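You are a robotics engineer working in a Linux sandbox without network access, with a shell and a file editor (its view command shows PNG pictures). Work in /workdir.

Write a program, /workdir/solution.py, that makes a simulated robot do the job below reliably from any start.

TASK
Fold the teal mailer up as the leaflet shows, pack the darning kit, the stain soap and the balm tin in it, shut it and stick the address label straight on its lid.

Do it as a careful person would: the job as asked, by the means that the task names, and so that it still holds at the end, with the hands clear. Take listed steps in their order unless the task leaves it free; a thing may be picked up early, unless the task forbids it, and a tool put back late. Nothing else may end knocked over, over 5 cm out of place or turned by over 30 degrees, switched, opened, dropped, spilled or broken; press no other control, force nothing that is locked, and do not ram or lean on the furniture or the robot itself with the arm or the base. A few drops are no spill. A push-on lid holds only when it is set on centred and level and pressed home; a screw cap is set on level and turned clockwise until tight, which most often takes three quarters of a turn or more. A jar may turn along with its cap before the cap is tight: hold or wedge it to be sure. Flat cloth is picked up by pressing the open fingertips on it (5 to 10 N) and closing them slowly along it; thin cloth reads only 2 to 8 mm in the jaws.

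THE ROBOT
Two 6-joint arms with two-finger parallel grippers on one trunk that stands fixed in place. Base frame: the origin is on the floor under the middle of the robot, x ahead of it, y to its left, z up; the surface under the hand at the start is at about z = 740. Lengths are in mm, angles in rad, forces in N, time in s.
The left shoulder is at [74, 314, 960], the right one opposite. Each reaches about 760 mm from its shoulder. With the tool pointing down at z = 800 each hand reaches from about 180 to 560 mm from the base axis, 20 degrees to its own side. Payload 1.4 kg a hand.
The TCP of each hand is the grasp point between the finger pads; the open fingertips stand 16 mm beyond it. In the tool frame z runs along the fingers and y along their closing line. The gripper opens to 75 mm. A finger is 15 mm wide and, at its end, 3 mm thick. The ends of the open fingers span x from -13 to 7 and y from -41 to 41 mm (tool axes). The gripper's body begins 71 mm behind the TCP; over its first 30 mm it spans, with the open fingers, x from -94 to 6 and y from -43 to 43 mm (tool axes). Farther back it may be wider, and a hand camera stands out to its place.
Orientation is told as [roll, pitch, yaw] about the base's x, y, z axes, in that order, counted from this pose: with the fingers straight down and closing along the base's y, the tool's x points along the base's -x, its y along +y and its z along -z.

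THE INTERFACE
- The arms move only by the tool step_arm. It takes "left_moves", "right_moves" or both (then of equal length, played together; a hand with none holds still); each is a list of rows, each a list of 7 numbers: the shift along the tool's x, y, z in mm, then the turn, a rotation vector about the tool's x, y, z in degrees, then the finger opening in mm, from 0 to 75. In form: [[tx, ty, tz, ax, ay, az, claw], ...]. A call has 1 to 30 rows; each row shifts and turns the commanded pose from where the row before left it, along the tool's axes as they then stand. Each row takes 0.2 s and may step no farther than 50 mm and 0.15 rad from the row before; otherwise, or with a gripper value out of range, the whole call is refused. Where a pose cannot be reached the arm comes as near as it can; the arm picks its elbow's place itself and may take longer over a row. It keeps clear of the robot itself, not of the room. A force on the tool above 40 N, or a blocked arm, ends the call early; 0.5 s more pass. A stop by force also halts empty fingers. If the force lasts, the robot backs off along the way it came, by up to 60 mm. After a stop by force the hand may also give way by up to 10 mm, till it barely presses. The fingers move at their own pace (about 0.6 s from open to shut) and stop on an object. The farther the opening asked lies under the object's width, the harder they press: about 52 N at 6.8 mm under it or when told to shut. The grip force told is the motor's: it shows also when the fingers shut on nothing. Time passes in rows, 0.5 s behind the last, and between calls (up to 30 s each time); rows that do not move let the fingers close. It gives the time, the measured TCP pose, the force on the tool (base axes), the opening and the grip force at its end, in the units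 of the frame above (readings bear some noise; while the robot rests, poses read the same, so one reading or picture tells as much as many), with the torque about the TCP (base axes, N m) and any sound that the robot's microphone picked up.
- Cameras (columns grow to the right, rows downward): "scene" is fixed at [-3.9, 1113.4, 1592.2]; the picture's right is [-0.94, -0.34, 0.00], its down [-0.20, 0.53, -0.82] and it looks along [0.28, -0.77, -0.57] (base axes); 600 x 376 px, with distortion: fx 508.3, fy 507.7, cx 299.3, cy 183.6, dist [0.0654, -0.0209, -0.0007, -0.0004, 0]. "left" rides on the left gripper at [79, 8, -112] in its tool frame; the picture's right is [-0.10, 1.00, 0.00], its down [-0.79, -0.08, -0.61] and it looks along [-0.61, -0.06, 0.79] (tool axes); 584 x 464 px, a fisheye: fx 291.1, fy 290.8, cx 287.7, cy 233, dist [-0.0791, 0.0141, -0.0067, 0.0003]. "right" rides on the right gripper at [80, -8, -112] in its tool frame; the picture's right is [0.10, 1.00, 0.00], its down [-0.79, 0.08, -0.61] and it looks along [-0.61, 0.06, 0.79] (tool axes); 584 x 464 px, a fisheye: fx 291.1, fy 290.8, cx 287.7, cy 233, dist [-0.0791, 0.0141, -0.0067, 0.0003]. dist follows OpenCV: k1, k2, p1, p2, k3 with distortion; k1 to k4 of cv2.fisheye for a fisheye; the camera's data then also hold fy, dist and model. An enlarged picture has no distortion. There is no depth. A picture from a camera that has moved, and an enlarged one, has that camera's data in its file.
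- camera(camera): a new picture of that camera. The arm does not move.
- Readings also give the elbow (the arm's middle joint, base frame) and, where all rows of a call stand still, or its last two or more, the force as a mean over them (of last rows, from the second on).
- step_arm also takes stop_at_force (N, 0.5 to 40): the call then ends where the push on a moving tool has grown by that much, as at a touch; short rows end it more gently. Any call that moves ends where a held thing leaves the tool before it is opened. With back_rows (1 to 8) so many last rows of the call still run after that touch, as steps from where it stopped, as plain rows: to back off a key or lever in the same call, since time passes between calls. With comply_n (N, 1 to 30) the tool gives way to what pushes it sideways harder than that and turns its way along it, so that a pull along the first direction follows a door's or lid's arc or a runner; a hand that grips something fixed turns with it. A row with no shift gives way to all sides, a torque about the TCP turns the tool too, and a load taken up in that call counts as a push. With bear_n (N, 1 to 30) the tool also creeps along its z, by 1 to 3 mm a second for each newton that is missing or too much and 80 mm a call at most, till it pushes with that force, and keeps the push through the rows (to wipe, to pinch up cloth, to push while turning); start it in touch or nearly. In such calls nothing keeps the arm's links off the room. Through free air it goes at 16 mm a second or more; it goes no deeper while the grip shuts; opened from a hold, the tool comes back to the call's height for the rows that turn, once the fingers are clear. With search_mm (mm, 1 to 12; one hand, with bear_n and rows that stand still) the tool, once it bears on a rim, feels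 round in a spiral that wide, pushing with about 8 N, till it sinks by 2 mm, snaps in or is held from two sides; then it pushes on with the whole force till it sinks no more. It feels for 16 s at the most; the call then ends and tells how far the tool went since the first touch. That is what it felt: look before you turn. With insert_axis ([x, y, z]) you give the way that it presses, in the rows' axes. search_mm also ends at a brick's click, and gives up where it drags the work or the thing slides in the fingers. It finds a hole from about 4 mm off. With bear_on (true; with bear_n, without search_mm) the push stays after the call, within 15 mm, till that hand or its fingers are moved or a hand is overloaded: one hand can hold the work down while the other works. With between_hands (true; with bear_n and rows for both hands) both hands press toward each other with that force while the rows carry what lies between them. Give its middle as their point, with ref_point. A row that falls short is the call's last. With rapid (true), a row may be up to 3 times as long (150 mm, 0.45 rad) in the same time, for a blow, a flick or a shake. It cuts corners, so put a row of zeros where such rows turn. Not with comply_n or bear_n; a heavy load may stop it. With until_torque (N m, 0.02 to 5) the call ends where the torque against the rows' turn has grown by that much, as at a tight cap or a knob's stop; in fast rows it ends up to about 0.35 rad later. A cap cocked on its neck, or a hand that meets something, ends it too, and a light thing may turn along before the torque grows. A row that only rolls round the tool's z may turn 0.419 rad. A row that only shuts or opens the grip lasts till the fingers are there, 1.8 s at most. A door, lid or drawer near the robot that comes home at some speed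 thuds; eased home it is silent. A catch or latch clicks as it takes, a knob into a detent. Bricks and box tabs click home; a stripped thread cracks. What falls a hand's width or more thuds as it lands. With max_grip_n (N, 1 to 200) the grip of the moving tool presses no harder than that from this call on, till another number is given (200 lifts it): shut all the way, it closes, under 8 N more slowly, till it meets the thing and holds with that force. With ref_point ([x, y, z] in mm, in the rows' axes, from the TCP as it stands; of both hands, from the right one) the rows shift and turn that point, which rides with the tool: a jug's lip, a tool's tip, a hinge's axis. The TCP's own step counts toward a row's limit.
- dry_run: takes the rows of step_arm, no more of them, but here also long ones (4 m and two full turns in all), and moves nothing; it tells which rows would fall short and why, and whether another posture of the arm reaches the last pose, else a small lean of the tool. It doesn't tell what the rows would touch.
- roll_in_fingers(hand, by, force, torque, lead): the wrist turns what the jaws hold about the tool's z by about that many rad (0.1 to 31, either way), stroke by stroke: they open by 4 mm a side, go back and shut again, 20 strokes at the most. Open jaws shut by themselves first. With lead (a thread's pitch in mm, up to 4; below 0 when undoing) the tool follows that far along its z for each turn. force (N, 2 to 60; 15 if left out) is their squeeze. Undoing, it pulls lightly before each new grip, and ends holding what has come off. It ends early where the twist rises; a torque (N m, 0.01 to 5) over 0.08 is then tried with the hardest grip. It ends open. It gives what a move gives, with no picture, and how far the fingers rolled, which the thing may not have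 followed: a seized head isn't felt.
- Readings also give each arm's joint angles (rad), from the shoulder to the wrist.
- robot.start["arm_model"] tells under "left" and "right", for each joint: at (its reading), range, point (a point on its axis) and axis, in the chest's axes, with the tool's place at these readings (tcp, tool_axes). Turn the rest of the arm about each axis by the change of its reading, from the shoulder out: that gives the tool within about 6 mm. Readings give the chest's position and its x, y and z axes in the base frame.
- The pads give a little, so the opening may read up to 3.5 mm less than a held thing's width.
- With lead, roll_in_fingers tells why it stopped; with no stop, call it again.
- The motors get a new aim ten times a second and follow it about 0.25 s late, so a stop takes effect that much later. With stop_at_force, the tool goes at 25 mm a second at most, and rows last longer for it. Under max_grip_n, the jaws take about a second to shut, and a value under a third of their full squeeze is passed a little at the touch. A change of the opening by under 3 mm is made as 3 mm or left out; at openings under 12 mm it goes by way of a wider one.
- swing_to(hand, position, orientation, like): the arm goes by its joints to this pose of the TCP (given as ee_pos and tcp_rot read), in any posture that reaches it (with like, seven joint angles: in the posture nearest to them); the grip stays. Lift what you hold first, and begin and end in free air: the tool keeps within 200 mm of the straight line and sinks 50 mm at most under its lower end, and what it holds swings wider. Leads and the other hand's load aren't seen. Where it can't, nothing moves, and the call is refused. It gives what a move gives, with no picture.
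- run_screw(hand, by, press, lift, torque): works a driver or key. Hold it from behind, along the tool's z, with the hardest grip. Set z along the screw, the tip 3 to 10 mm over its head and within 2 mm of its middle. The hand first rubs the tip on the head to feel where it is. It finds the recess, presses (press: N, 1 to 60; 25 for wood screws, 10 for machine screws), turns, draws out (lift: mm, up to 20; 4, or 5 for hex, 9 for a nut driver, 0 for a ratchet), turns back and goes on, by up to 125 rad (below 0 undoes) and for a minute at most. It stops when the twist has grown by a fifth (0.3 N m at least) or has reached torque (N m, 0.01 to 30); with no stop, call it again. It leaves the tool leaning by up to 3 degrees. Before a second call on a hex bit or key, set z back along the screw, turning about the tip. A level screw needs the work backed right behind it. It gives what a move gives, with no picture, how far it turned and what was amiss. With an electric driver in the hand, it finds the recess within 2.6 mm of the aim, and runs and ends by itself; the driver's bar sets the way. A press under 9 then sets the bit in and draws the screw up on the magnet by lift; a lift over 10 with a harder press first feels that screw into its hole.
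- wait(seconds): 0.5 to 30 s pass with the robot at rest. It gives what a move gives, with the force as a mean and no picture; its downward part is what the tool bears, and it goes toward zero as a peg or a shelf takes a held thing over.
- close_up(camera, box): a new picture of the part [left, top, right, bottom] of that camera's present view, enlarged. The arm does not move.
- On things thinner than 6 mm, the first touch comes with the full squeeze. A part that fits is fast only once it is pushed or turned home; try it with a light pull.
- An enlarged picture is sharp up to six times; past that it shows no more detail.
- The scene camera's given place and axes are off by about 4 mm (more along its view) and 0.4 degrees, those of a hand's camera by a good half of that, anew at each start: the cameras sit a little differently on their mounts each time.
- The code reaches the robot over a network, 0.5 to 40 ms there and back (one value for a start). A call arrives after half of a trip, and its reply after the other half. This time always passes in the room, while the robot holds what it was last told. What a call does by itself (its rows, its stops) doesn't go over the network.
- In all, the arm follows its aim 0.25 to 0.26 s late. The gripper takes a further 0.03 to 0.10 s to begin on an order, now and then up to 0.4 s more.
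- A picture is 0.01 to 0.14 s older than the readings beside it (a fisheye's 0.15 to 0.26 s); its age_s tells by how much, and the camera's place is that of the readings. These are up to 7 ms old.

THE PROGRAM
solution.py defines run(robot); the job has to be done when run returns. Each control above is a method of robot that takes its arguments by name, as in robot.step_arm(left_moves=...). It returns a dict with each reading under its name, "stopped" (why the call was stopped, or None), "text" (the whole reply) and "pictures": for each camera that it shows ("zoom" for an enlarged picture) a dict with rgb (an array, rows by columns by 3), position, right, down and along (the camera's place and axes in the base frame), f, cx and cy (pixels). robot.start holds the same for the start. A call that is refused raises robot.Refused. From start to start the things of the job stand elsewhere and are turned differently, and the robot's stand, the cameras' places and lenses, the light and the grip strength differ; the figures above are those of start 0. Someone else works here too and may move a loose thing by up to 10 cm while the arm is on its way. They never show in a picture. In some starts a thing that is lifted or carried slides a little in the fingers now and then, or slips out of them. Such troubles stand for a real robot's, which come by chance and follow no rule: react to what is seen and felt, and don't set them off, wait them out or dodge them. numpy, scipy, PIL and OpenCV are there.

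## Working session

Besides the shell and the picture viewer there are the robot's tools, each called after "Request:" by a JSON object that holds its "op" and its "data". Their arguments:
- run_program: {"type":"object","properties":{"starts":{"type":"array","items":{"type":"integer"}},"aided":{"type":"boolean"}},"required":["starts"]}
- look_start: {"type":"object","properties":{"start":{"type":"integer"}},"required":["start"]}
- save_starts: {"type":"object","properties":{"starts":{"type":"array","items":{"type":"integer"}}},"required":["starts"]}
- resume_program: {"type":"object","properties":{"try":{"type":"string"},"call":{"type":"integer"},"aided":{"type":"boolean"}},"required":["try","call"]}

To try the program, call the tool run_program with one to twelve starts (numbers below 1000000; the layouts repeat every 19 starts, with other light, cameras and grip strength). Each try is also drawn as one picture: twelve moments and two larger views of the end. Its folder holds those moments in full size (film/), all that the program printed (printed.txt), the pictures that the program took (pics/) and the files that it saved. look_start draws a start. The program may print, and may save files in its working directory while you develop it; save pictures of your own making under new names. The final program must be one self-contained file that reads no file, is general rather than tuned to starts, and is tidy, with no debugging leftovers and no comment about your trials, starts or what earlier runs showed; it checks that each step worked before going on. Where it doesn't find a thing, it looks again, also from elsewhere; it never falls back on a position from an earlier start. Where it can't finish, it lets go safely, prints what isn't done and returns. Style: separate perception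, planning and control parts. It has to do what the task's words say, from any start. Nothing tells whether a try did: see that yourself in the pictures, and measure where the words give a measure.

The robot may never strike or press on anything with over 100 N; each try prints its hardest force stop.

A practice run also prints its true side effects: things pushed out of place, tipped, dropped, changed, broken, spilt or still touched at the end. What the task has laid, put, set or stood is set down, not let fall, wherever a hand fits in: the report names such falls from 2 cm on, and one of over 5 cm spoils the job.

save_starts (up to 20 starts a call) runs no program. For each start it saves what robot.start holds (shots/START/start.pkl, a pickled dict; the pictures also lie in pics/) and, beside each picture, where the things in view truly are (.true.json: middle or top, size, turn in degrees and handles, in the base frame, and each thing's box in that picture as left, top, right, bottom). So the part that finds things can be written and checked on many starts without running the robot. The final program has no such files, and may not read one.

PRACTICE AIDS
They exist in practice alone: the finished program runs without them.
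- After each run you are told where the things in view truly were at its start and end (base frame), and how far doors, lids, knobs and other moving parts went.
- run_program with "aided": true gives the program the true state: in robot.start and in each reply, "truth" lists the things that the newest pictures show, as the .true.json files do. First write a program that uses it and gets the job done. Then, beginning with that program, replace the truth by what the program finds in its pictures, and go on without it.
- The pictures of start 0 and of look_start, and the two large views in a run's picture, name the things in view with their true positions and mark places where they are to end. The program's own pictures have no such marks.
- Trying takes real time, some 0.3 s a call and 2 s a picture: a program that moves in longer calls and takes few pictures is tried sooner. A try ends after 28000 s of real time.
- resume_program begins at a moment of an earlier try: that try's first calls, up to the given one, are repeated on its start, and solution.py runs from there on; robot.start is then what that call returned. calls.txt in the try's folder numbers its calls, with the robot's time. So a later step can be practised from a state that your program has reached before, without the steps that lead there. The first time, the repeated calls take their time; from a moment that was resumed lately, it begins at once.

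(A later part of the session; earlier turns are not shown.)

```bash
cd /workdir && ls && wc -l src/* && cat src/geom.py src/mailer.py
```

```text
build.py
dev.py
exp
fit0.py
fit2.py
hooks.py
last.sh
lay.py
log.txt
logs.sh
offline.py
old
pics
runs
shots
show.py
solution.py
src
start0
t.py
tile.py
tplace.py
v
      0 src/__pycache__
    217 src/arms.py
    118 src/body.py
     92 src/camera.py
    109 src/eyes.py
    192 src/geom.py
    131 src/job.py
     70 src/mailer.py
    153 src/outline.py
    269 src/plans.py
     63 src/room.py
    145 src/stages.py
    155 src/things.py
   1714 totalwc: src/__pycache__: Is a directory
```

```bash
cd /workdir && cat src/arms.py src/body.py
```

```text
import re
import numpy as np
from geom import *


class Arm:
    """One arm: its readings, its commanded pose, and the calibration between read and true poses.

    The calibration holds six joint offsets (degrees), the shift and turn of the arm's foot and
    the shift and turn of the camera on its mount (mm, degrees).
    """
    SAG = np.radians([0, 0.08, 0.12, 0.3, 0, 0])
    STIFFNESS = vec(80, 80, 80, 10, 10, 10)

    def __init__(self, name, start):
        self.name = name
        self.chain = Chain(start['arm_model'][name], np.array(start['chest position']))
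        self.calibration = np.zeros(18)
        self.update(start)
        self.set_command(self.read)
        self.opening = self.width

    def update(self, reply):
        n = self.name
        self.read = pose(reply[n + '_ee_pos'], from_rpy(reply[n + '_tcp_rot']))
        self.q = self.chain.ik(self.read, np.array(reply[n + '_joint angles'])[Chain.USED], 4)[0]
        self.width = reply[n + '_gripper_width']
        self.grip = reply[n + '_grasp_force']

    def sag(self, q):
        """How far the joints give beyond their readings under the arm's own weight."""
        T, P, A = self.chain.frames(q)
        weights = [(12, (P[1] + P[2]) / 2), (10, (P[2] + P[3]) / 2), (4.5, (P[3] + P[4]) / 2),
                   (4, P[5]), (7, apply(T, (-40, 0, -100)))]
        torque = np.zeros(6)
        for j in (1, 2, 3):
            for w, c in weights[j - 1:]:
                torque[j] += w * (A[j][1] * (c - P[j])[0] - A[j][0] * (c - P[j])[1]) / 1000
        return self.SAG * torque

    def foot(self, c):
        p = self.chain.point[0]
        R = exp_rot(np.radians(c[9:12]))
        return pose(p - R @ p + c[6:9], R)

    def true_at(self, q, calibration=None, sag=None):
        c = self.calibration if calibration is None else calibration
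        return self.foot(c) @ self.chain.fk(q + np.radians(c[:6]) + (self.sag(q) if sag is None else sag))

    def joints_for(self, T, seed):
        """Motor angles near the seed that put the tool truly at T, and what is left of the error."""
        c = self.calibration
        offset = np.radians(c[:6])
        q, error = self.chain.ik(inv(self.foot(c)) @ T, seed + offset)
        return q - offset - self.sag(q), error

    def posture(self, T):
        """Motor angles for T, without the sag or the limits; None where it is too far."""
        q = self.chain.solve(inv(self.foot(self.calibration)) @ T)
        return None if q is None else q - np.radians(self.calibration[:6])

    @property
    def pose(self):
        return self.true_at(self.q)

    def lead(self, q, push):
        """How far the motors' aim has to lead for the fingertips to exert a force."""
        T, J = self.chain.jacobian(q)
        return J.T @ np.r_[push, np.cross(TIP * T[:3, 2], push)] / 1000 / self.STIFFNESS

    def set_command(self, T):
        self.command, self.command_q = T, self.chain.ik(T, self.q)[0]
        self.push, self.aim = np.zeros(3), self.true_at(self.command_q)

    def calibrate(self, calibration):
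        self.calibration = calibration
        self.set_command(self.command)


class Way:
    """A waypoint: the tool's true pose, its opening and the force it exerts; what is left out stays as it was."""

    def __init__(self, T=None, opening=None, push=None):
        self.T, self.opening, self.push = T, opening, None if push is None else np.array(push, float)

    def after(self, last):
        return Way(last.T if self.T is None else self.T, last.opening if self.opening is None else self.opening,
                   last.push if self.push is None else self.push)


def nearest_on_path(poses, T):
    between = [blend(A, B, s) for A, B in zip(poses, poses[1:]) for s in np.linspace(0, 1, 9)]
    return min(between, key=lambda P: np.hypot(*gap(P, T)))


class Mover:
    """Moves the hands along true poses in the base frame."""

    def __init__(self, robot):
        self.robot = robot
        self.arms = {h: Arm(h, robot.start) for h in SIDE}
        self.time = robot.start['time_s']
        self.clicks = 0

    def __getitem__(self, hand):
        return self.arms[hand]

    def take(self, reply):
        self.time = reply['time_s']
        self.clicks += sum(line.count('click') for line in reply['text'].split('\n') if line.startswith('heard'))
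        for arm in self.arms.values():
            arm.update(reply)
        return reply

    def wait(self, seconds):
        self.take(self.robot.wait(seconds=float(np.clip(seconds, 0.5, 30))))

    def state(self, hand):
        arm = self[hand]
        return Way(arm.aim, arm.opening, arm.push)

    def rows_through(self, paths, speed, turn):
        """Rows of (motor angles, waypoint) through the waypoints, of which each hand has equally many."""
        rows = {h: [] for h in paths}
        at = {h: self.state(h) for h in paths}
        q = {h: self[h].command_q for h in paths}
        for ways in zip(*paths.values()):
            to = {h: (way if isinstance(way, Way) else Way(way)).after(at[h]) for h, way in zip(paths, ways)}
            seconds = max(max(*(gap(at[h].T, to[h].T) / vec(speed, turn)), abs(to[h].opening - at[h].opening) / 70,
                              np.linalg.norm(to[h].push - at[h].push) / 20) for h in paths)
            n = max(1, int(np.ceil(seconds * 5 - 0.01)))
            for h in paths:
                a, b, arm = at[h], to[h], self[h]
                for s in np.arange(1, n + 1) / n:
                    way = Way(blend(a.T, b.T, s), a.opening + s * (b.opening - a.opening), a.push + s * (b.push - a.push))
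                    q[h], error = arm.joints_for(way.T, q[h])
                    if error > 1 or arm.chain.margin(q[h]) < -0.03:
                        raise Trouble(f'the {h} hand cannot reach {np.round(way.T[:3, 3])}')
                    led = q[h] + arm.lead(q[h], way.push)
                    rows[h].append((np.clip(led, *(arm.chain.range + (0.03, -0.03)).T), way))
            at = to
        return rows

    def refined(self, rows):
        """The rows, with those split that step farther than the robot allows."""
        out = {h: [] for h in rows}
        last = {h: self[h].command_q for h in rows}
        for row in zip(*rows.values()):
            row = dict(zip(rows, row))
            n = 1 + int(max(max(gap(self[h].chain.fk(last[h]), self[h].chain.fk(q)) / vec(46, 8.2))
                            for h, (q, _) in row.items()))
            for h, (q, way) in row.items():
                out[h] += [(last[h] + (q - last[h]) * (i + 1) / n, way) for i in range(n)]
                last[h] = q
        return out

    def send(self, rows, options):
        """One call of up to 30 rows; gives the reply and the poses that were asked for."""
        poses = {h: [self[h].command] + [self[h].chain.fk(q) for q, _ in r] for h, r in rows.items()}
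        moves = {}
        for h, P in poses.items():
            steps = [inv(A) @ B for A, B in zip(P, P[1:])]
            moves[h + '_moves'] = [[*np.round(D[:3, 3], 4).tolist(), *np.round(np.degrees(rotvec(D[:3, :3])), 4).tolist(),
                                    round(float(way.opening), 1)] for D, (_, way) in zip(steps, rows[h])]
        return self.take(self.robot.step_arm(**moves, **options)), poses

    def play(self, rows, rest=0, **options):
        """Sends the rows; tells whether all of them ran."""
        rows = {h: r + r[-1:] * rest for h, r in rows.items()}
        resumed = 0
        while len(next(iter(rows.values()))):
            rows = self.refined(rows)
            reply, poses = self.send({h: r[:30] for h, r in rows.items()}, options)
            stopped = reply['stopped'] or ''
            idle = {h: (self[h].command_q, self.state(h)) for h in SIDE if h not in rows}
            if 'now the measured' in stopped:
                for arm in self.arms.values():
                    arm.set_command(arm.read)
                if 'left the tool' in stopped and resumed < 4:
                    resumed += 1
                    done = int(re.search(r'row (\d+)', stopped).group(1))
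                    rows = {h: r[min(done, len(r) - 1):] for h, r in rows.items()}
                    rows.update({h: [row] * len(next(iter(rows.values()))) for h, row in idle.items()})
                    continue
                if idle:
                    self.play({h: [row] for h, row in idle.items()})
                return False
            if stopped or 'out of reach' in reply['text']:
                for h, P in poses.items():
                    self[h].set_command(nearest_on_path(P, self[h].read))
                return False
            for h, r in rows.items():
                arm, (q, way) = self[h], r[:30][-1]
                arm.command, arm.command_q = poses[h][-1], q
                arm.aim, arm.opening, arm.push = way.T, way.opening, way.push
            rows = {h: r[30:] for h, r in rows.items()}
        return True

    def move(self, paths, speed=150, turn=36, rest=0, **options):
        """Straight lines through each hand's waypoints, at speed (mm/s) and turn (degrees/s) at the most."""
        paths = {h: p if isinstance(p, list) else [p] for h, p in paths.items()}
        if not self.play(self.rows_through(paths, speed, turn), rest, **options):
            raise Trouble(f'the {" and ".join(paths)} hand was stopped on its way')

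    def go(self, hand, path, **options):
        self.move({hand: path}, **options)

    def swing(self, hand, postures, opening=None, rest=0):
        """Goes by the joints through the postures."""
        arm, rows = self[hand], []
        opening = arm.opening if opening is None else opening
        for a, b in zip([arm.command_q] + postures, postures):
            P = arm.chain.fk(np.linspace(a, b, 11))
            n = 1 + int((np.array([gap(A, B) for A, B in zip(P, P[1:])]) * 10 / (40, 7.8)).max())
            rows += [(q, Way(arm.true_at(q), opening, np.zeros(3))) for q in np.linspace(a, b, n + 1)[1:]]
        if not self.play({hand: rows}, rest):
            raise Trouble(f'the {hand} arm was stopped on its way')
import numpy as np
from geom import *

BEAM = (pose((50, 0, 889)), vec(100, 420, 30))
TABLE_TOP = (pose((600, 0, TABLE - 100)), vec(700, 1200, 100))
FINGER = np.array([(0, 10, 6), (-7, -2, 8), (1, -2, 6)]
                  + [(x, z, t / 2) for z, back, t in ((-15, -30, 10), (-28, -46, 13), (-42, -66, 17), (-58, -90, 22))
                     for x in np.linspace(7 - t / 2, back + t / 2, (7 - back) // t + 1)])
PALM = np.array([(x, y, -86, 16) for x in (-80, -56, -32, -9) for y in (-28, 0, 28)]
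                + [(-44, 0, z, 31) for z in (-100, -120, -143, -166)]
                + [(25, 0, -100, 6), (50, 0, -106, 8), (79, 0, -112, 20)], float)
FINGER_BALLS, HAND_BALLS = 2 * len(FINGER), 2 * len(FINGER) + len(PALM)
UPPER_ARM_BALLS = 6


def hand_balls(opening):
    """Balls (x, y, z, radius) that cover the hand, in the tool's frame."""
    x, z, r = FINGER.T
    y = opening / 2 + r * np.where(z > -10, 0.3, 0.85)
    return np.vstack([np.c_[x, y, z, r], np.c_[x, -y, z, r], PALM])


def arm_balls(arm, q, opening):
    """Balls that cover the hand and arm, for a stack of postures."""
    T, P, A = arm.chain.frames(np.atleast_2d(q) + np.radians(arm.calibration[:6]))
    hand = hand_balls(opening)
    hand_centres = hand[:, :3] @ T[:, :3, :3].transpose(0, 2, 1) + T[:, None, :3, 3]
    wrist = T[:, :3, :3] @ vec(-44, 0, -166) + T[:, :3, 3]
    motor = A[:, 4] * np.sign(A[0, 4] @ np.cross(A[0, 3], P[0, 3] - wrist[0]))
    links = ([(wrist + motor * s, 31) for s in (38, 68)]
             + [(wrist + (P[:, 3] - wrist) * s, 34) for s in (0.5, 1)]
             + [(P[:, 3] + (P[:, 2] - P[:, 3]) * s, 36) for s in np.linspace(0.14, 1, 7)]
             + [(P[:, 2] + (P[:, 1] - P[:, 2]) * s, 40) for s in np.linspace(0, 0.9, UPPER_ARM_BALLS)])
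    centres = np.concatenate([hand_centres, np.stack([c for c, _ in links], 1)], 1)
    radii = np.r_[hand[:, 3], [r for _, r in links]]
    return np.concatenate([apply(arm.foot(arm.calibration), centres),
                           np.broadcast_to(radii[:, None], centres.shape[:2] + (1,))], -1)


def clear_of_blocks(balls, blocks):
    """For each posture, the least distance of its balls from any of the blocks."""
    least = np.full(len(balls), np.inf)
    for T, half in blocks:
        p = np.abs((balls[..., :3] - T[:3, 3]) @ T[:3, :3]) - half
        outside = np.maximum(p, 0)
        d = np.sqrt((outside * outside).sum(-1)) + np.minimum(p.max(-1), 0) - balls[..., 3]
        least = np.minimum(least, d.min(-1))
    return least


def clear_of_balls(balls, others):
    """For each posture, the least distance of its balls from those of the other arm."""
    a, b = balls[..., :3], others[..., :3]
    square = (a * a).sum(-1)[:, :, None] + (b * b).sum(-1)[:, None] - 2 * a @ b.transpose(0, 2, 1)
    return (np.sqrt(np.maximum(square, 0)) - balls[:, :, None, 3] - others[:, None, :, 3]).min((1, 2))


def clear_of_robot(arm, q, balls, others=None):
    """Room (mm) that postures leave to the joint limits, to a stretched elbow, to the beam and to the other arm."""
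    room = np.minimum(60 * np.minimum(arm.chain.margin(q), q[:, 2] - 0.4) + 6,
                      clear_of_blocks(balls[:, :-UPPER_ARM_BALLS], [BEAM]) - 10)
    return room if others is None else np.minimum(room, clear_of_balls(balls, others) - 20)


class Router:
    """Finds ways through free air, as straight lines in the joints."""
    ROOM = 22.0

    def __init__(self, arm, opening, other_balls, blocks):
        self.arm, self.opening, self.others, self.blocks = arm, opening, other_balls, blocks + [TABLE_TOP]

    def clearance(self, q):
        q = np.atleast_2d(q)
        balls = arm_balls(self.arm, q, self.opening)
        return np.minimum(clear_of_blocks(balls, self.blocks), clear_of_robot(self.arm, q, balls, self.others) + 10)

    def distance(self, a, b):
        return np.linalg.norm((a - b) * (450, 450, 350, 220, 180, 110))

    def is_free(self, a, b, ends):
        """Whether the line keeps its distance, which may shrink toward the ends of the way."""
        q = np.linspace(a, b, 2 + int(self.distance(a, b) / 18))
        wanted = np.full(len(q), self.ROOM)
        for end, room in ends:
            wanted = np.minimum(wanted, [room - 3 + 0.08 * self.distance(p, end) for p in q])
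        return (self.clearance(q) >= wanted).all()

    def route(self, start, goal):
        """Postures from start to goal, the goal included; two trees grow toward each other."""
        ends = [(q, self.clearance(q)[0]) for q in (start, goal)]
        if self.is_free(start, goal, ends):
            return [goal]
        random = np.random.default_rng(0)
        trees = [[[start]], [[goal]]]
        for k in range(900):
            grown, facing = trees[k % 2], trees[1 - k % 2]
            path = grown[int(random.integers(len(grown))) if k % 4 > 1 else 0]
            T = self.arm.true_at(path[-1])
            step = random.normal(size=3) * 60 + (0, 0, 50) - T[:3, 2] * random.uniform(0, 90)
            q = self.arm.posture(shifted(T, step) @ pose(R=exp_rot(random.normal(size=3) * 0.25)))
            if q is None:
                continue
            q += (facing[0][0] - q) * random.uniform(0, 0.5) * (k % 3 == 0)
            if self.clearance(q)[0] < self.ROOM or not self.is_free(path[-1], q, ends):
                continue
            grown.append(path + [q])
            for other in sorted(facing, key=lambda p: self.distance(p[-1], q) + 60 * len(p))[:3]:
                if self.is_free(q, other[-1], ends):
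                    joined = grown[-1] + other[::-1]
                    return self.shortened(joined[::-1] if k % 2 else joined, ends)
        raise Trouble(f'the {self.arm.name} arm finds no free way')

    def shortened(self, path, ends):
        kept, i = [], 0
        while i < len(path) - 1:
            i = next(j for j in range(len(path) - 1, i, -1) if j == i + 1 or self.is_free(path[i], path[j], ends))
            kept.append(path[i])
        return kept
```

```bash
cd /workdir && cat src/plans.py src/stages.py
```

```text
import numpy as np
from geom import *
from mailer import *
from arms import *
from things import *

# Ways are laid out in the mailer's frame for a hand that works on its left side; placed() mirrors them for the right.
UPRIGHT = tool_axes(-EZ, -EX)
NO_PUSH = (0, 0, 0)


def placed(T, hand, ways):
    """Ways in the base frame, from ways in the frame T."""
    if isinstance(ways, Way):
        return placed(T, hand, [ways])[0]
    S = np.diag([1.0, SIDE[hand], 1, 1])
    return [Way(None if w.T is None else T @ S @ w.T @ S, w.opening,
                None if w.push is None else T[:3, :3] @ S[:3, :3] @ w.push) for w in ways]


def tip_at(point, R, x=0.0, y=0.0, back=0.0):
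    """The tool's pose that puts the point (x, y) of its fingertips' plane at a place, or so far back from it."""
    return pose(point, R) @ pose((-x, -y, -TIP - back))


def slanted(forward=0.0, inward=0.0, yaw=0.0):
    """The upright tool, turned by yaw and then with its fingers pointing forward and toward the mailer's middle."""
    return rot(EX, -inward) @ rot(EY, -forward) @ rot(EZ, -yaw) @ UPRIGHT


def on_panel(name, folds, x, y, under=0.0):
    """A point of the flat blank after folding; under is its distance from the card's middle on the outer side."""
    return apply(panel_pose(name, folds), (x, y, CARD / 2 - under))


def drag_way(x, y, z):
    """A fingertip in the corner between the side flap and the back ear."""
    return Way(tip_at((x, y, z), tool_axes((0.3, -0.2, -1), -EX)), 0)


def scoop_ways():
    """The outer finger pushes the wing's edge up by friction, turns its flat side under it and slides in."""
    def way(y, z, tilt, twist=0, yaw=10):
        R = rot(EZ, -yaw) @ rot(EX, -tilt) @ rot(EY, -twist) @ UPRIGHT
        return Way(tip_at((203, 150 + y, z), R, -6, 37.5), 75)
    return [way(18, 45, 12), way(13, 8, 12), way(13, -5, 12), way(-16, -3, 12),
            way(-16, 19, 12), way(-16, 19, 12, 32), way(-16, 19, 56, 32), way(-32, 12, 58, 10, -12)]


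def backstop_ways():
    """A fingertip at the other wing's edge, which keeps the blank from sliding while it is scooped."""
    return [Way(tip_at((203, 150 + y, z), slanted(22, 5), 7, -3), 0)
            for y, z in ((18, 45), (13, 8), (13, -5), (-14, -3), (13, 5), (13, 45))]


def pin_base_ways():
    R = tool_axes((0.8, -0.4, -1), EY)
    return [Way(tip_at((-12, 60, z), R), 0, NO_PUSH) for z in (45, 12, 2)] + [Way(push=(0, 0, -18))]


def raise_lid_way(angle, back=0.0):
    """The outer finger under the lid, with lid and back wall at an angle."""
    turn, slope = np.interp(angle, (30, 90), (-12, 28)), np.interp(angle, (0, 70, 100), (32, 10, 0))
    y, depth = (np.interp(angle, (10, 20), pair) for pair in ((115, 76), (32, 14)))
    R = rot(EZ, -turn) @ rot(EX, slope - 90) @ UPRIGHT
    point = (np.interp(angle, (10, 60), (197, 194)), y, -1.5 - depth * np.tan(np.radians(slope)))
    return Way(panel_pose('back', {'back': angle}) @ tip_at(point, R, 0, 17.5, back), 35)


LID_GRIP = tip_at((194, 76, 0), rot(EZ, -33) @ rot(EX, -90) @ UPRIGHT)


def lid_way(back, lid=0.0, grip=LID_GRIP, tilt=0.0, opening=0.0, push=NO_PUSH):
    """The lid pinched from the side; tilt rocks the mailer backward, so that its front comes off the table."""
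    return Way(rocked(tilt) @ panel_pose('lid', {'back': back, 'lid': lid}) @ grip, opening, push)


def rocked(tilt):
    return hinge((112, 0, 0), EY, tilt)


def press_back_way(angle, under=0.0, force=0.0):
    """A fingertip on the outside of the back wall, which leans in over the base."""
    R = tool_axes((0.05, -0.21, -1), (-0.82, 0.57, 0))
    return Way(tip_at(on_panel('back', {'back': angle}, 120, 40, under + 1.5), R), 0, (-0.25 * force, 0, -force))


def front_way(angle, slope=0.0, opening=0.0, back=0.0, push=NO_PUSH):
    """The front wall pinched near one end."""
    R = rot(EY, slope) @ tool_axes((cosd(30), -sind(30), 0), EY)
    return Way(panel_pose('front', {'front': angle}) @ tip_at((-94, 66, CARD / 2), R, back=back), opening, push)


def ear_way(wall, angle, reach=42.0, z=14.0, off=7.0):
    """A fingertip on the outside of an ear of the upright front or back wall."""
    if wall == 'front':
        s, R = -1, tool_axes((0.176, -0.839, -1), (-0.94, 0.342, 0))
    else:
        s, R = 1, rot(EZ, 0.6 * max(angle - 90, 0)) @ slanted(15, np.interp(angle, (60, 120), (52, 28)))
    point = (s * (64 - reach * sind(angle) + off * cosd(angle)), 100 + reach * cosd(angle) + off * sind(angle), z)
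    return Way(tip_at(point, R), 0)


def ear_ways(wall):
    """The ways to an ear, through its fold (far beyond square, since it springs back) and away again."""
    if wall == 'front':
        approach = [ear_way(wall, -45, 90, 90), ear_way(wall, -45, 75, 30), ear_way(wall, -45, 54)]
        fold = [ear_way(wall, a) for a in (-10, 20, 50, 75, 100, 125, 145, 165)]
    else:
        round_it = [Way(tip_at(p, slanted(15, 52)), 0)
                    for p in ((60, 230, 60), (138, 190, 25), (135, 135, 12), (100, 138, 12), (72, 143, 12))]
        approach = round_it[:3]
        fold = round_it[3:] + [ear_way(wall, a, z=12 if a < 40 else 14) for a in (15, 35, 50, 75, 100, 125, 145, 170)]
    away = [ear_way(wall, a) for a in (135, 110, 85)] + [ear_way(wall, 70, off=15), ear_way(wall, 70, 60, 70, 70)]
    return approach, fold, away


def flap_point(outer, inner, reach, under):
    """A point on the outside of the inner wall; inner is the sum of the two creases on the wall's top."""
    folds = {'left outer': outer, 'left top': inner / 2, 'left inner': inner / 2}
    return on_panel('left inner', folds, 0, 178 + reach, under + 1.5)


def flap_push(angle, force):
    return 0, -force * sind(angle), force * cosd(angle)


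def under_flap_ways():
    """The outer finger goes under the side flap, while the other hand tips the mailer."""
    R = rot(EZ, 15) @ slanted(10, 52)
    return [Way(tip_at((-10, y, z), R, 0, 37.5), 75) for y, z in ((270, 100), (258, 33), (198, 33))]


def raise_flap_ways():
    """The ways that break the outer wall's crease, and those that lead away."""
    def way(outer, tilt, x, reach, forward, force):
        R = rot(EY, -forward) @ slanted(0, tilt)
        return Way(tip_at(flap_point(outer, 0, reach, 2) + (x, 0, 0), R, 0, 37.5), 75, flap_push(outer, force))
    return ([way(22, 55, -12, 27, 10, 2), way(36, 55, -14, 25, 12, 3), way(55, 44, -22, 30, 24, 2),
             way(72, 32, -25, 35, 24, 2), way(92, 24, -25, 35, 24, 2)],
            [way(70, 35, -25, 40, 24, 0), way(45, 48, -25, 45, 24, 0), way(36, 50, -25, 110, 10, 0)])


def roll_ways(outer=34.0):
    """The inner finger rolls the flap over the ears, till the jaws straddle the double wall."""
    def way(outer, inner, tilt, opening, force, reach, under=3, forward=22):
        point = flap_point(outer, inner, reach, under) + (-20, 0, 0)
        return Way(tip_at(point, slanted(forward, tilt), 0, -opening / 2), opening, flap_push(outer + inner, force))
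    return [way(outer, 0, 42, 0, 0, 95, forward=15), way(outer + 2, 0, 42, 0, 0, 42, forward=15),
            way(55, 0, 36, 20, 2, 42, forward=20), way(75, 0, 25, 50, 2, 44), way(92, 0, 15, 75, 2, 45),
            way(92, 30, 8, 75, 4, 45), way(92, 65, 0, 75, 4, 45), way(92, 100, -7, 75, 4, 45, 1),
            way(91, 130, -7, 66, 3, 48, 0), way(90, 156, -3, 36, 2, 48, 0)]


def wall_way(z, opening=None, push=NO_PUSH, x=-20.0, y=99.5, forward=22.0):
    """The jaws over the double side wall."""
    return Way(tip_at((x, y, z), slanted(forward)), opening, push)


def wall_top_way(z, force=0.0, y=96.5):
    """A fingertip across the top of the double wall."""
    return Way(tip_at((-5, y, z), slanted(15, 0, -90)), 0, (0, 0, -force))


def wall_hold_way(z=35.0, opening=None):
    return wall_way(z, opening, x=-22, forward=33)


def tuck_twist_way(lid, tuck, lean, opening=10.0, back=0.0):
    """The tuck flap between the fingers, whose tips lie at its crease."""
    point = on_panel('tuck', {'back': 90, 'lid': lid, 'tuck': tuck}, 257, 30)
    return Way(tip_at(point, rot(EY, -lean) @ rot(EX, -30) @ tool_axes(-EZ, EY), back=back), opening)


def tuck_twist_ways():
    way = tuck_twist_way
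    return ([way(0, 0, 10, 40, 70), way(0, 0, 10, 40), way(0, 0, 8, 14)],
            [way(-3, 20, 28), way(-6, 50, 54), way(-10, 75, 75), way(-12, 95, 93)],
            [way(-5, 70, 68), way(0, 50, 52, 30), way(0, 50, 52, 30, 85)])


def wing_twist_ways():
    """The wing between the fingers, whose tips lie at its crease: the ways in, through the twist and out."""
    def way(angle, lead=0, opening=10, back=0):
        T, pitch = panel_pose('left wing', {'back': 90, 'left wing': angle}), np.interp(angle, (0, 70), (30, 17))
        R = T[:3, :3] @ rot(EX, lead) @ tool_axes((-sind(pitch), -cosd(pitch), 0), -EX)
        return Way(tip_at(apply(T, (198.5, 102, CARD / 2)), R, back=back), opening)
    return ([way(0, 0, 45, 80), way(0, 0, 45)], [way(0), way(20, 6), way(55, 6), way(90, 7)],
            [way(50), way(48, 0, 30), way(48, 0, 30, 80)])


def wing_way(lid, wing, opening, force=0.0, down=0.0, under=3.0, back=0.0):
    """One finger on the outside of the wing and the other behind the lid; shut, they lay the wing on the lid."""
    folds = {'back': 90, 'lid': lid, 'left wing': wing}
    L, low = panel_pose('lid', folds)[:3, :3], np.clip(lid / 55, 0, 1)
    pitch = 24 + 21 * low
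    R = rot(EY, 3) @ L @ rot(EX, -10 * low) @ tool_axes((-sind(pitch), -cosd(pitch), 0), EX)
    point = on_panel('left wing', folds, 216.5, 92 + np.interp(wing, (130, 178), (40, 34)), under)
    push = (0, panel_pose('left wing', folds)[1, 2] * force, -down)
    return Way(tip_at(point, R, 0, np.sign(R[:, 1] @ L[:, 2]) * opening / 2, back), opening, push)


def wing_fold_ways(wing=48.0):
    return ([wing_way(3, wing - 3, 50, under=15, back=45), wing_way(3, wing - 3, 50, under=15), wing_way(3, wing, 50, under=10)],
            [wing_way(3, *w) for w in ((65, 58, 1.5), (90, 60, 3), (110, 56, 4), (130, 42, 4), (155, 22, 2), (178, 0, 0))])


def wing_release_ways(lid):
    return [wing_way(lid, *w) for w in ((155, 24), (130, 46), (100, 62), (80, 62))] + [wing_way(lid, 80, 62, back=60)]


def lower_lid_way(lid, inward, down):
    way = wing_way(lid, 178, 0, down=down)
    return Way(way.T, 0, way.push - inward * vec(cosd(lid), 0, sind(lid)))


def across_lid(lean):
    return rot(EY, -lean) @ rot(EX, -22) @ tool_axes(-EZ, EY)


def knee_way(lid, tuck, opening, lean, force=0.0, down=0.0, up=0.0):
    """One finger on the outside of the tuck flap and the other behind the lid."""
    folds, R = {'back': 90, 'lid': lid, 'tuck': tuck}, across_lid(lean)
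    push = panel_pose('tuck', folds)[:3, 2] * force - down * EZ
    return Way(tip_at(on_panel('tuck', folds, 295, 25, 3) + up * EZ, R, 0, -np.sign(R[0, 1]) * opening / 2), opening, push)


def knee_ways(lid, tuck):
    """The ways to the tuck flap of the half lowered lid, those that fold it, and those that lead it into the box."""
    return ([knee_way(lid, tuck, 70, 0, up=up) for up in (50, 8)],
            [knee_way(lid, *w) for w in ((55, 70, 0, 2), (75, 72, 3, 3.5), (95, 66, 6, 5), (110, 58, 10, 5.5))],
            [knee_way(lid, 114, 38, 12, down=6)] + [knee_way(a, 114, 38, a - 33, down=8) for a in (56, 63, 70)])


def press_lid_way(lid, opening=0.0, force=0.0, under=3.0, lean=10.0):
    R = across_lid(lean)
    point = on_panel('lid', {'back': 90, 'lid': lid}, 217.5, 25, under)
    return Way(tip_at(point, R, 0, np.sign(R[0, 1]) * opening / 2), opening, (0, 0, -force))


LID_TOP = 70.0
PACKING_LEAN = 30.0
PACKING_PLACES = {'darning kit': 38.0, 'balm tin': -38.0, 'stain soap': 0.0}


def item_way(z, opening=None, lean=PACKING_LEAN, yaw=0.0):
    """The jaws across an item, in the item's frame, with the item z above its place."""
    return Way(tip_at((0, 0, z + 4 + 7 * abs(sind(lean))), rot(EZ, yaw) @ slanted(lean), 0, 0) , opening)


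def label_way(grip, inside, z, opening=None):
    """The jaws on the label's near end, in the frame of that end; grip is (pitch, heading, side of the camera)."""
    pitch, turn, side = grip
    return Way(tip_at((inside, 0, z), rot(EY, pitch) @ rot(EZ, turn) @ tool_axes(EX, side * EY)), opening)


def pick_label_ways(grip):
    return ([label_way(grip, -30, 45, 24), label_way(grip, -15, 0, 24), label_way(grip, 12, 0, 24)],
            [label_way(grip, inside, z) for inside, z in ((14, 15), (20, 40), (10, 90))])


def lay_label_ways(grip):
    """The label's far end meets the lid first; the held end then comes down in an arc about it."""
    arc = [label_way(grip, 90 - np.sqrt(78 ** 2 - min(z, 45) ** 2), z) for z in (90, 50, 40, 25, 12, 5)]
    return arc, [label_way(grip, 12, 7, 10), label_way(grip, -25, 7), label_way(grip, -25, 40)]


def smooth_label_way(x, y, z, force=0.0):
    return Way(tip_at((x, y, z), rot(EX, -25) @ slanted(15)), 0, (0, 0, -force))
import numpy as np
from geom import *
from mailer import *
from body import *
from plans import *

WALLS_UP = {'front': 88, 'back': 88, 'left back ear': -35, 'right back ear': -35}


def side_done(hand):
    return {f'{hand} {part}': 90 for part in ('front ear', 'back ear', 'outer', 'top', 'inner')}


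BOX_UP = WALLS_UP | side_done('left') | side_done('right')


def postures_for(arm, ways):
    """Postures and balls along ways, or None where one of them is too far."""
    q = [arm.posture(w.T) for w in ways if w.T is not None]
    if any(p is None for p in q):
        return None, None
    return np.array(q), arm_balls(arm, np.array(q), max(w.opening or 0 for w in ways))


def outline_balls(mailer):
    points = [apply(T, np.linspace(outline, np.roll(outline, -1, 0), 4)[:-1].reshape(-1, 3))
              for T, (_, _, _, outline) in zip(mailer.poses(), PANELS.values())]
    points = np.vstack(points)
    return np.c_[points, np.full(len(points), 4.0)][None]


class Stage:
    """A part of the job, as far as it matters for where the mailer has to lie.

    Each scene names the folds and the ways of one hand or both; two hands have equally many ways, or one has only one.
    """

    def __init__(self, nominal, *scenes):
        self.nominal = vec(*nominal)
        self.scenes = [(Mailer(np.eye(4), folds), ways) for folds, ways in scenes]
        self.shapes = [(outline_balls(mailer), mailer.blocks()[2:5]) for mailer, _ in self.scenes]

    def outline(self, T, index=0):
        balls = self.shapes[index][0]
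        return np.concatenate([apply(T, balls[..., :3]), balls[..., 3:]], -1)

    def balls(self, arms, T):
        """All that the arms and the mailer take up."""
        found = [postures_for(arms[h], placed(T, h, w))[1] for _, ways in self.scenes for h, w in ways.items()]
        found += [self.outline(T, i) for i in range(len(self.scenes))]
        return np.vstack([b.reshape(-1, 4) for b in found if b is not None])

    def room(self, arms, T, blocks, floor=-np.inf):
        """The least room (mm) that is left anywhere with the mailer at T; gives up early under floor."""
        least = np.inf
        for index, (_, ways) in enumerate(self.scenes):
            least = min(least, clear_of_blocks(self.outline(T, index), blocks)[0] - 6)
            lid, others = [(T @ B, half) for B, half in self.shapes[index][1]], None
            for hand, local in ways.items():
                q, balls = postures_for(arms[hand], placed(T, hand, local))
                if q is None:
                    return -300.0
                least = min(least, clear_of_robot(arms[hand], q, balls, others).min(), clear_of_blocks(balls, blocks).min() - 4,
                            clear_of_blocks(balls[:, HAND_BALLS:], lid).min() + 4)
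                others = balls
            if least < floor:
                break
        return least

    def place(self, arms, blocks, start, allowed=None):
        """The pose near the nominal one that leaves enough room, also on the way there from start."""
        here = vec(*start[:2, 3], heading(start))
        room_here = clear_of_blocks(self.outline(start), blocks)[0]

        def merit(p, best=-np.inf):
            T = lying(*p)
            cost = 0.04 * np.linalg.norm((p - self.nominal) * (1, 1, 3))
            if allowed is not None and not allowed(T):
                return -np.inf
            swept = np.concatenate([self.outline(lying(*(here + s * (p - here)))) for s in (0.2, 0.4, 0.6, 0.8)])
            on_the_way = clear_of_blocks(swept, blocks).min() + max(0, 14 - room_here)
            return min(self.room(arms, T, blocks, best + cost), on_the_way, 14) - cost

        random = np.random.default_rng(0)
        best = max((merit(p), i, p) for i, p in enumerate((self.nominal, here)))
        for k in range(0 if best[0] > 13 else 260):
            centre, width = (self.nominal, 1.0) if k < 90 else (best[2], 0.5 - 0.0017 * k)
            p = centre + random.normal(size=3) * (50, 60, 16) * width
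            best = max(best, (merit(p, best[0]), k + 2, p))
        return lying(*best[2])


def flat(*groups):
    return [way for group in groups for way in group]


def side_scenes(hand, hold, folds):
    """The scenes in which a hand folds the ears and rolls the wall on its side, while the other one holds."""
    other = OTHER[hand]
    ears = flat(*ear_ways('front')[:2], *ear_ways('back')[:2])[::2]
    wall = flat(under_flap_ways(), *raise_flap_ways(), roll_ways()[::2], [wall_way(15, 20), wall_top_way(70)])
    return [(folds, {other: [hold], hand: ears}), (folds, {other: [hold], hand: wall}),
            (folds, {other: [Way(tipped_for(hand) @ hold.T)]})]


def tipped_for(hand):
    """How the holding hand tips the mailer to lift this hand's flap, in the holding hand's mirrored frame."""
    return hinge((0, 159, 0), EX, -11) if hand == 'left' else hinge((0, 104.5, 0), EX, -12)


def make_stages():
    wing_in, wing_twist, wing_out = wing_twist_ways()
    wing = flat(wing_in, wing_twist[1::2], wing_out[-1:], wing_fold_ways()[0][:1], wing_fold_ways()[1][1::2])
    knee = knee_ways(44, 42)
    packing = [Way(pose((0, y, CARD)) @ item_way(z).T, 56) for y in PACKING_PLACES.values() for z in (0, 80)]
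    return {
        'scoop': Stage((350, 10, 12),
                       ({}, {'right': backstop_ways()[3:4], 'left': scoop_ways()}),
                       ({}, {'right': pin_base_ways()[2:3],
                             'left': [raise_lid_way(a) for a in (10, 35, 65, 95)] + [lid_way(102, 8)]})),
        'back': Stage((425, 5, -20),
                      ({'back': 141, 'lid': 7}, {'left': [lid_way(141, 7), lid_way(154, 1)],
                                                 'right': [press_back_way(138, 50), press_back_way(154)]})),
        'front': Stage((400, 10, 33),
                       ({'back': 88}, {'left': [lid_way(74, tilt=26)] * 2 + [lid_way(84, tilt=7), lid_way(88)],
                                       'right': [Way(rocked(26) @ front_way(0, 24, back=back).T, 75) for back in (70, 0)]
                                       + [Way(rocked(7) @ front_way(65).T), front_way(88)]})),
        'left': Stage((400, 10, -6), *side_scenes('left', front_way(90), WALLS_UP)),
        'right': Stage((400, 62, 8), *side_scenes('right', wall_hold_way(), WALLS_UP | side_done('left'))),
        'pack': Stage((400, 100, -10), (BOX_UP, {'left': packing + [wall_hold_way(), wall_hold_way(100)]})),
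        'tuck': Stage((428, 88, -10), (BOX_UP, {'left': [wall_hold_way()], 'right': flat(*tuck_twist_ways())})),
        'shut': Stage((402, 0, 0),
                      (BOX_UP | {'tuck': 45}, {'left': [wall_hold_way()], 'right': wing}),
                      (BOX_UP | {'tuck': 45}, {'right': [wing_way(3, 178, 0)], 'left': wing}),
                      (BOX_UP | {'tuck': 45, 'lid': 44}, {'right': [wing_way(44, 178, 0)], 'left': flat(*knee[:2])}),
                      (BOX_UP | {'tuck': 114, 'lid': 44}, {'left': knee[2][:1], 'right': wing_release_ways(44)[2:]}),
                      (BOX_UP | {'tuck': 100, 'lid': 70}, {'left': knee[2][1:] + [press_lid_way(90)]})),
    }


def can_drag(start, goal):
    """The fingertips in the back corners can only pull the blank toward its front."""
    corners = [(64, 160, 0), (64, -160, 0)]
    pull = (apply(start, corners) - apply(goal, corners)) @ unit(start[:3, 0] + goal[:3, 0])
    return np.allclose(start, goal, atol=0.01) or pull.min() > -3 and pull.max() > 5
```

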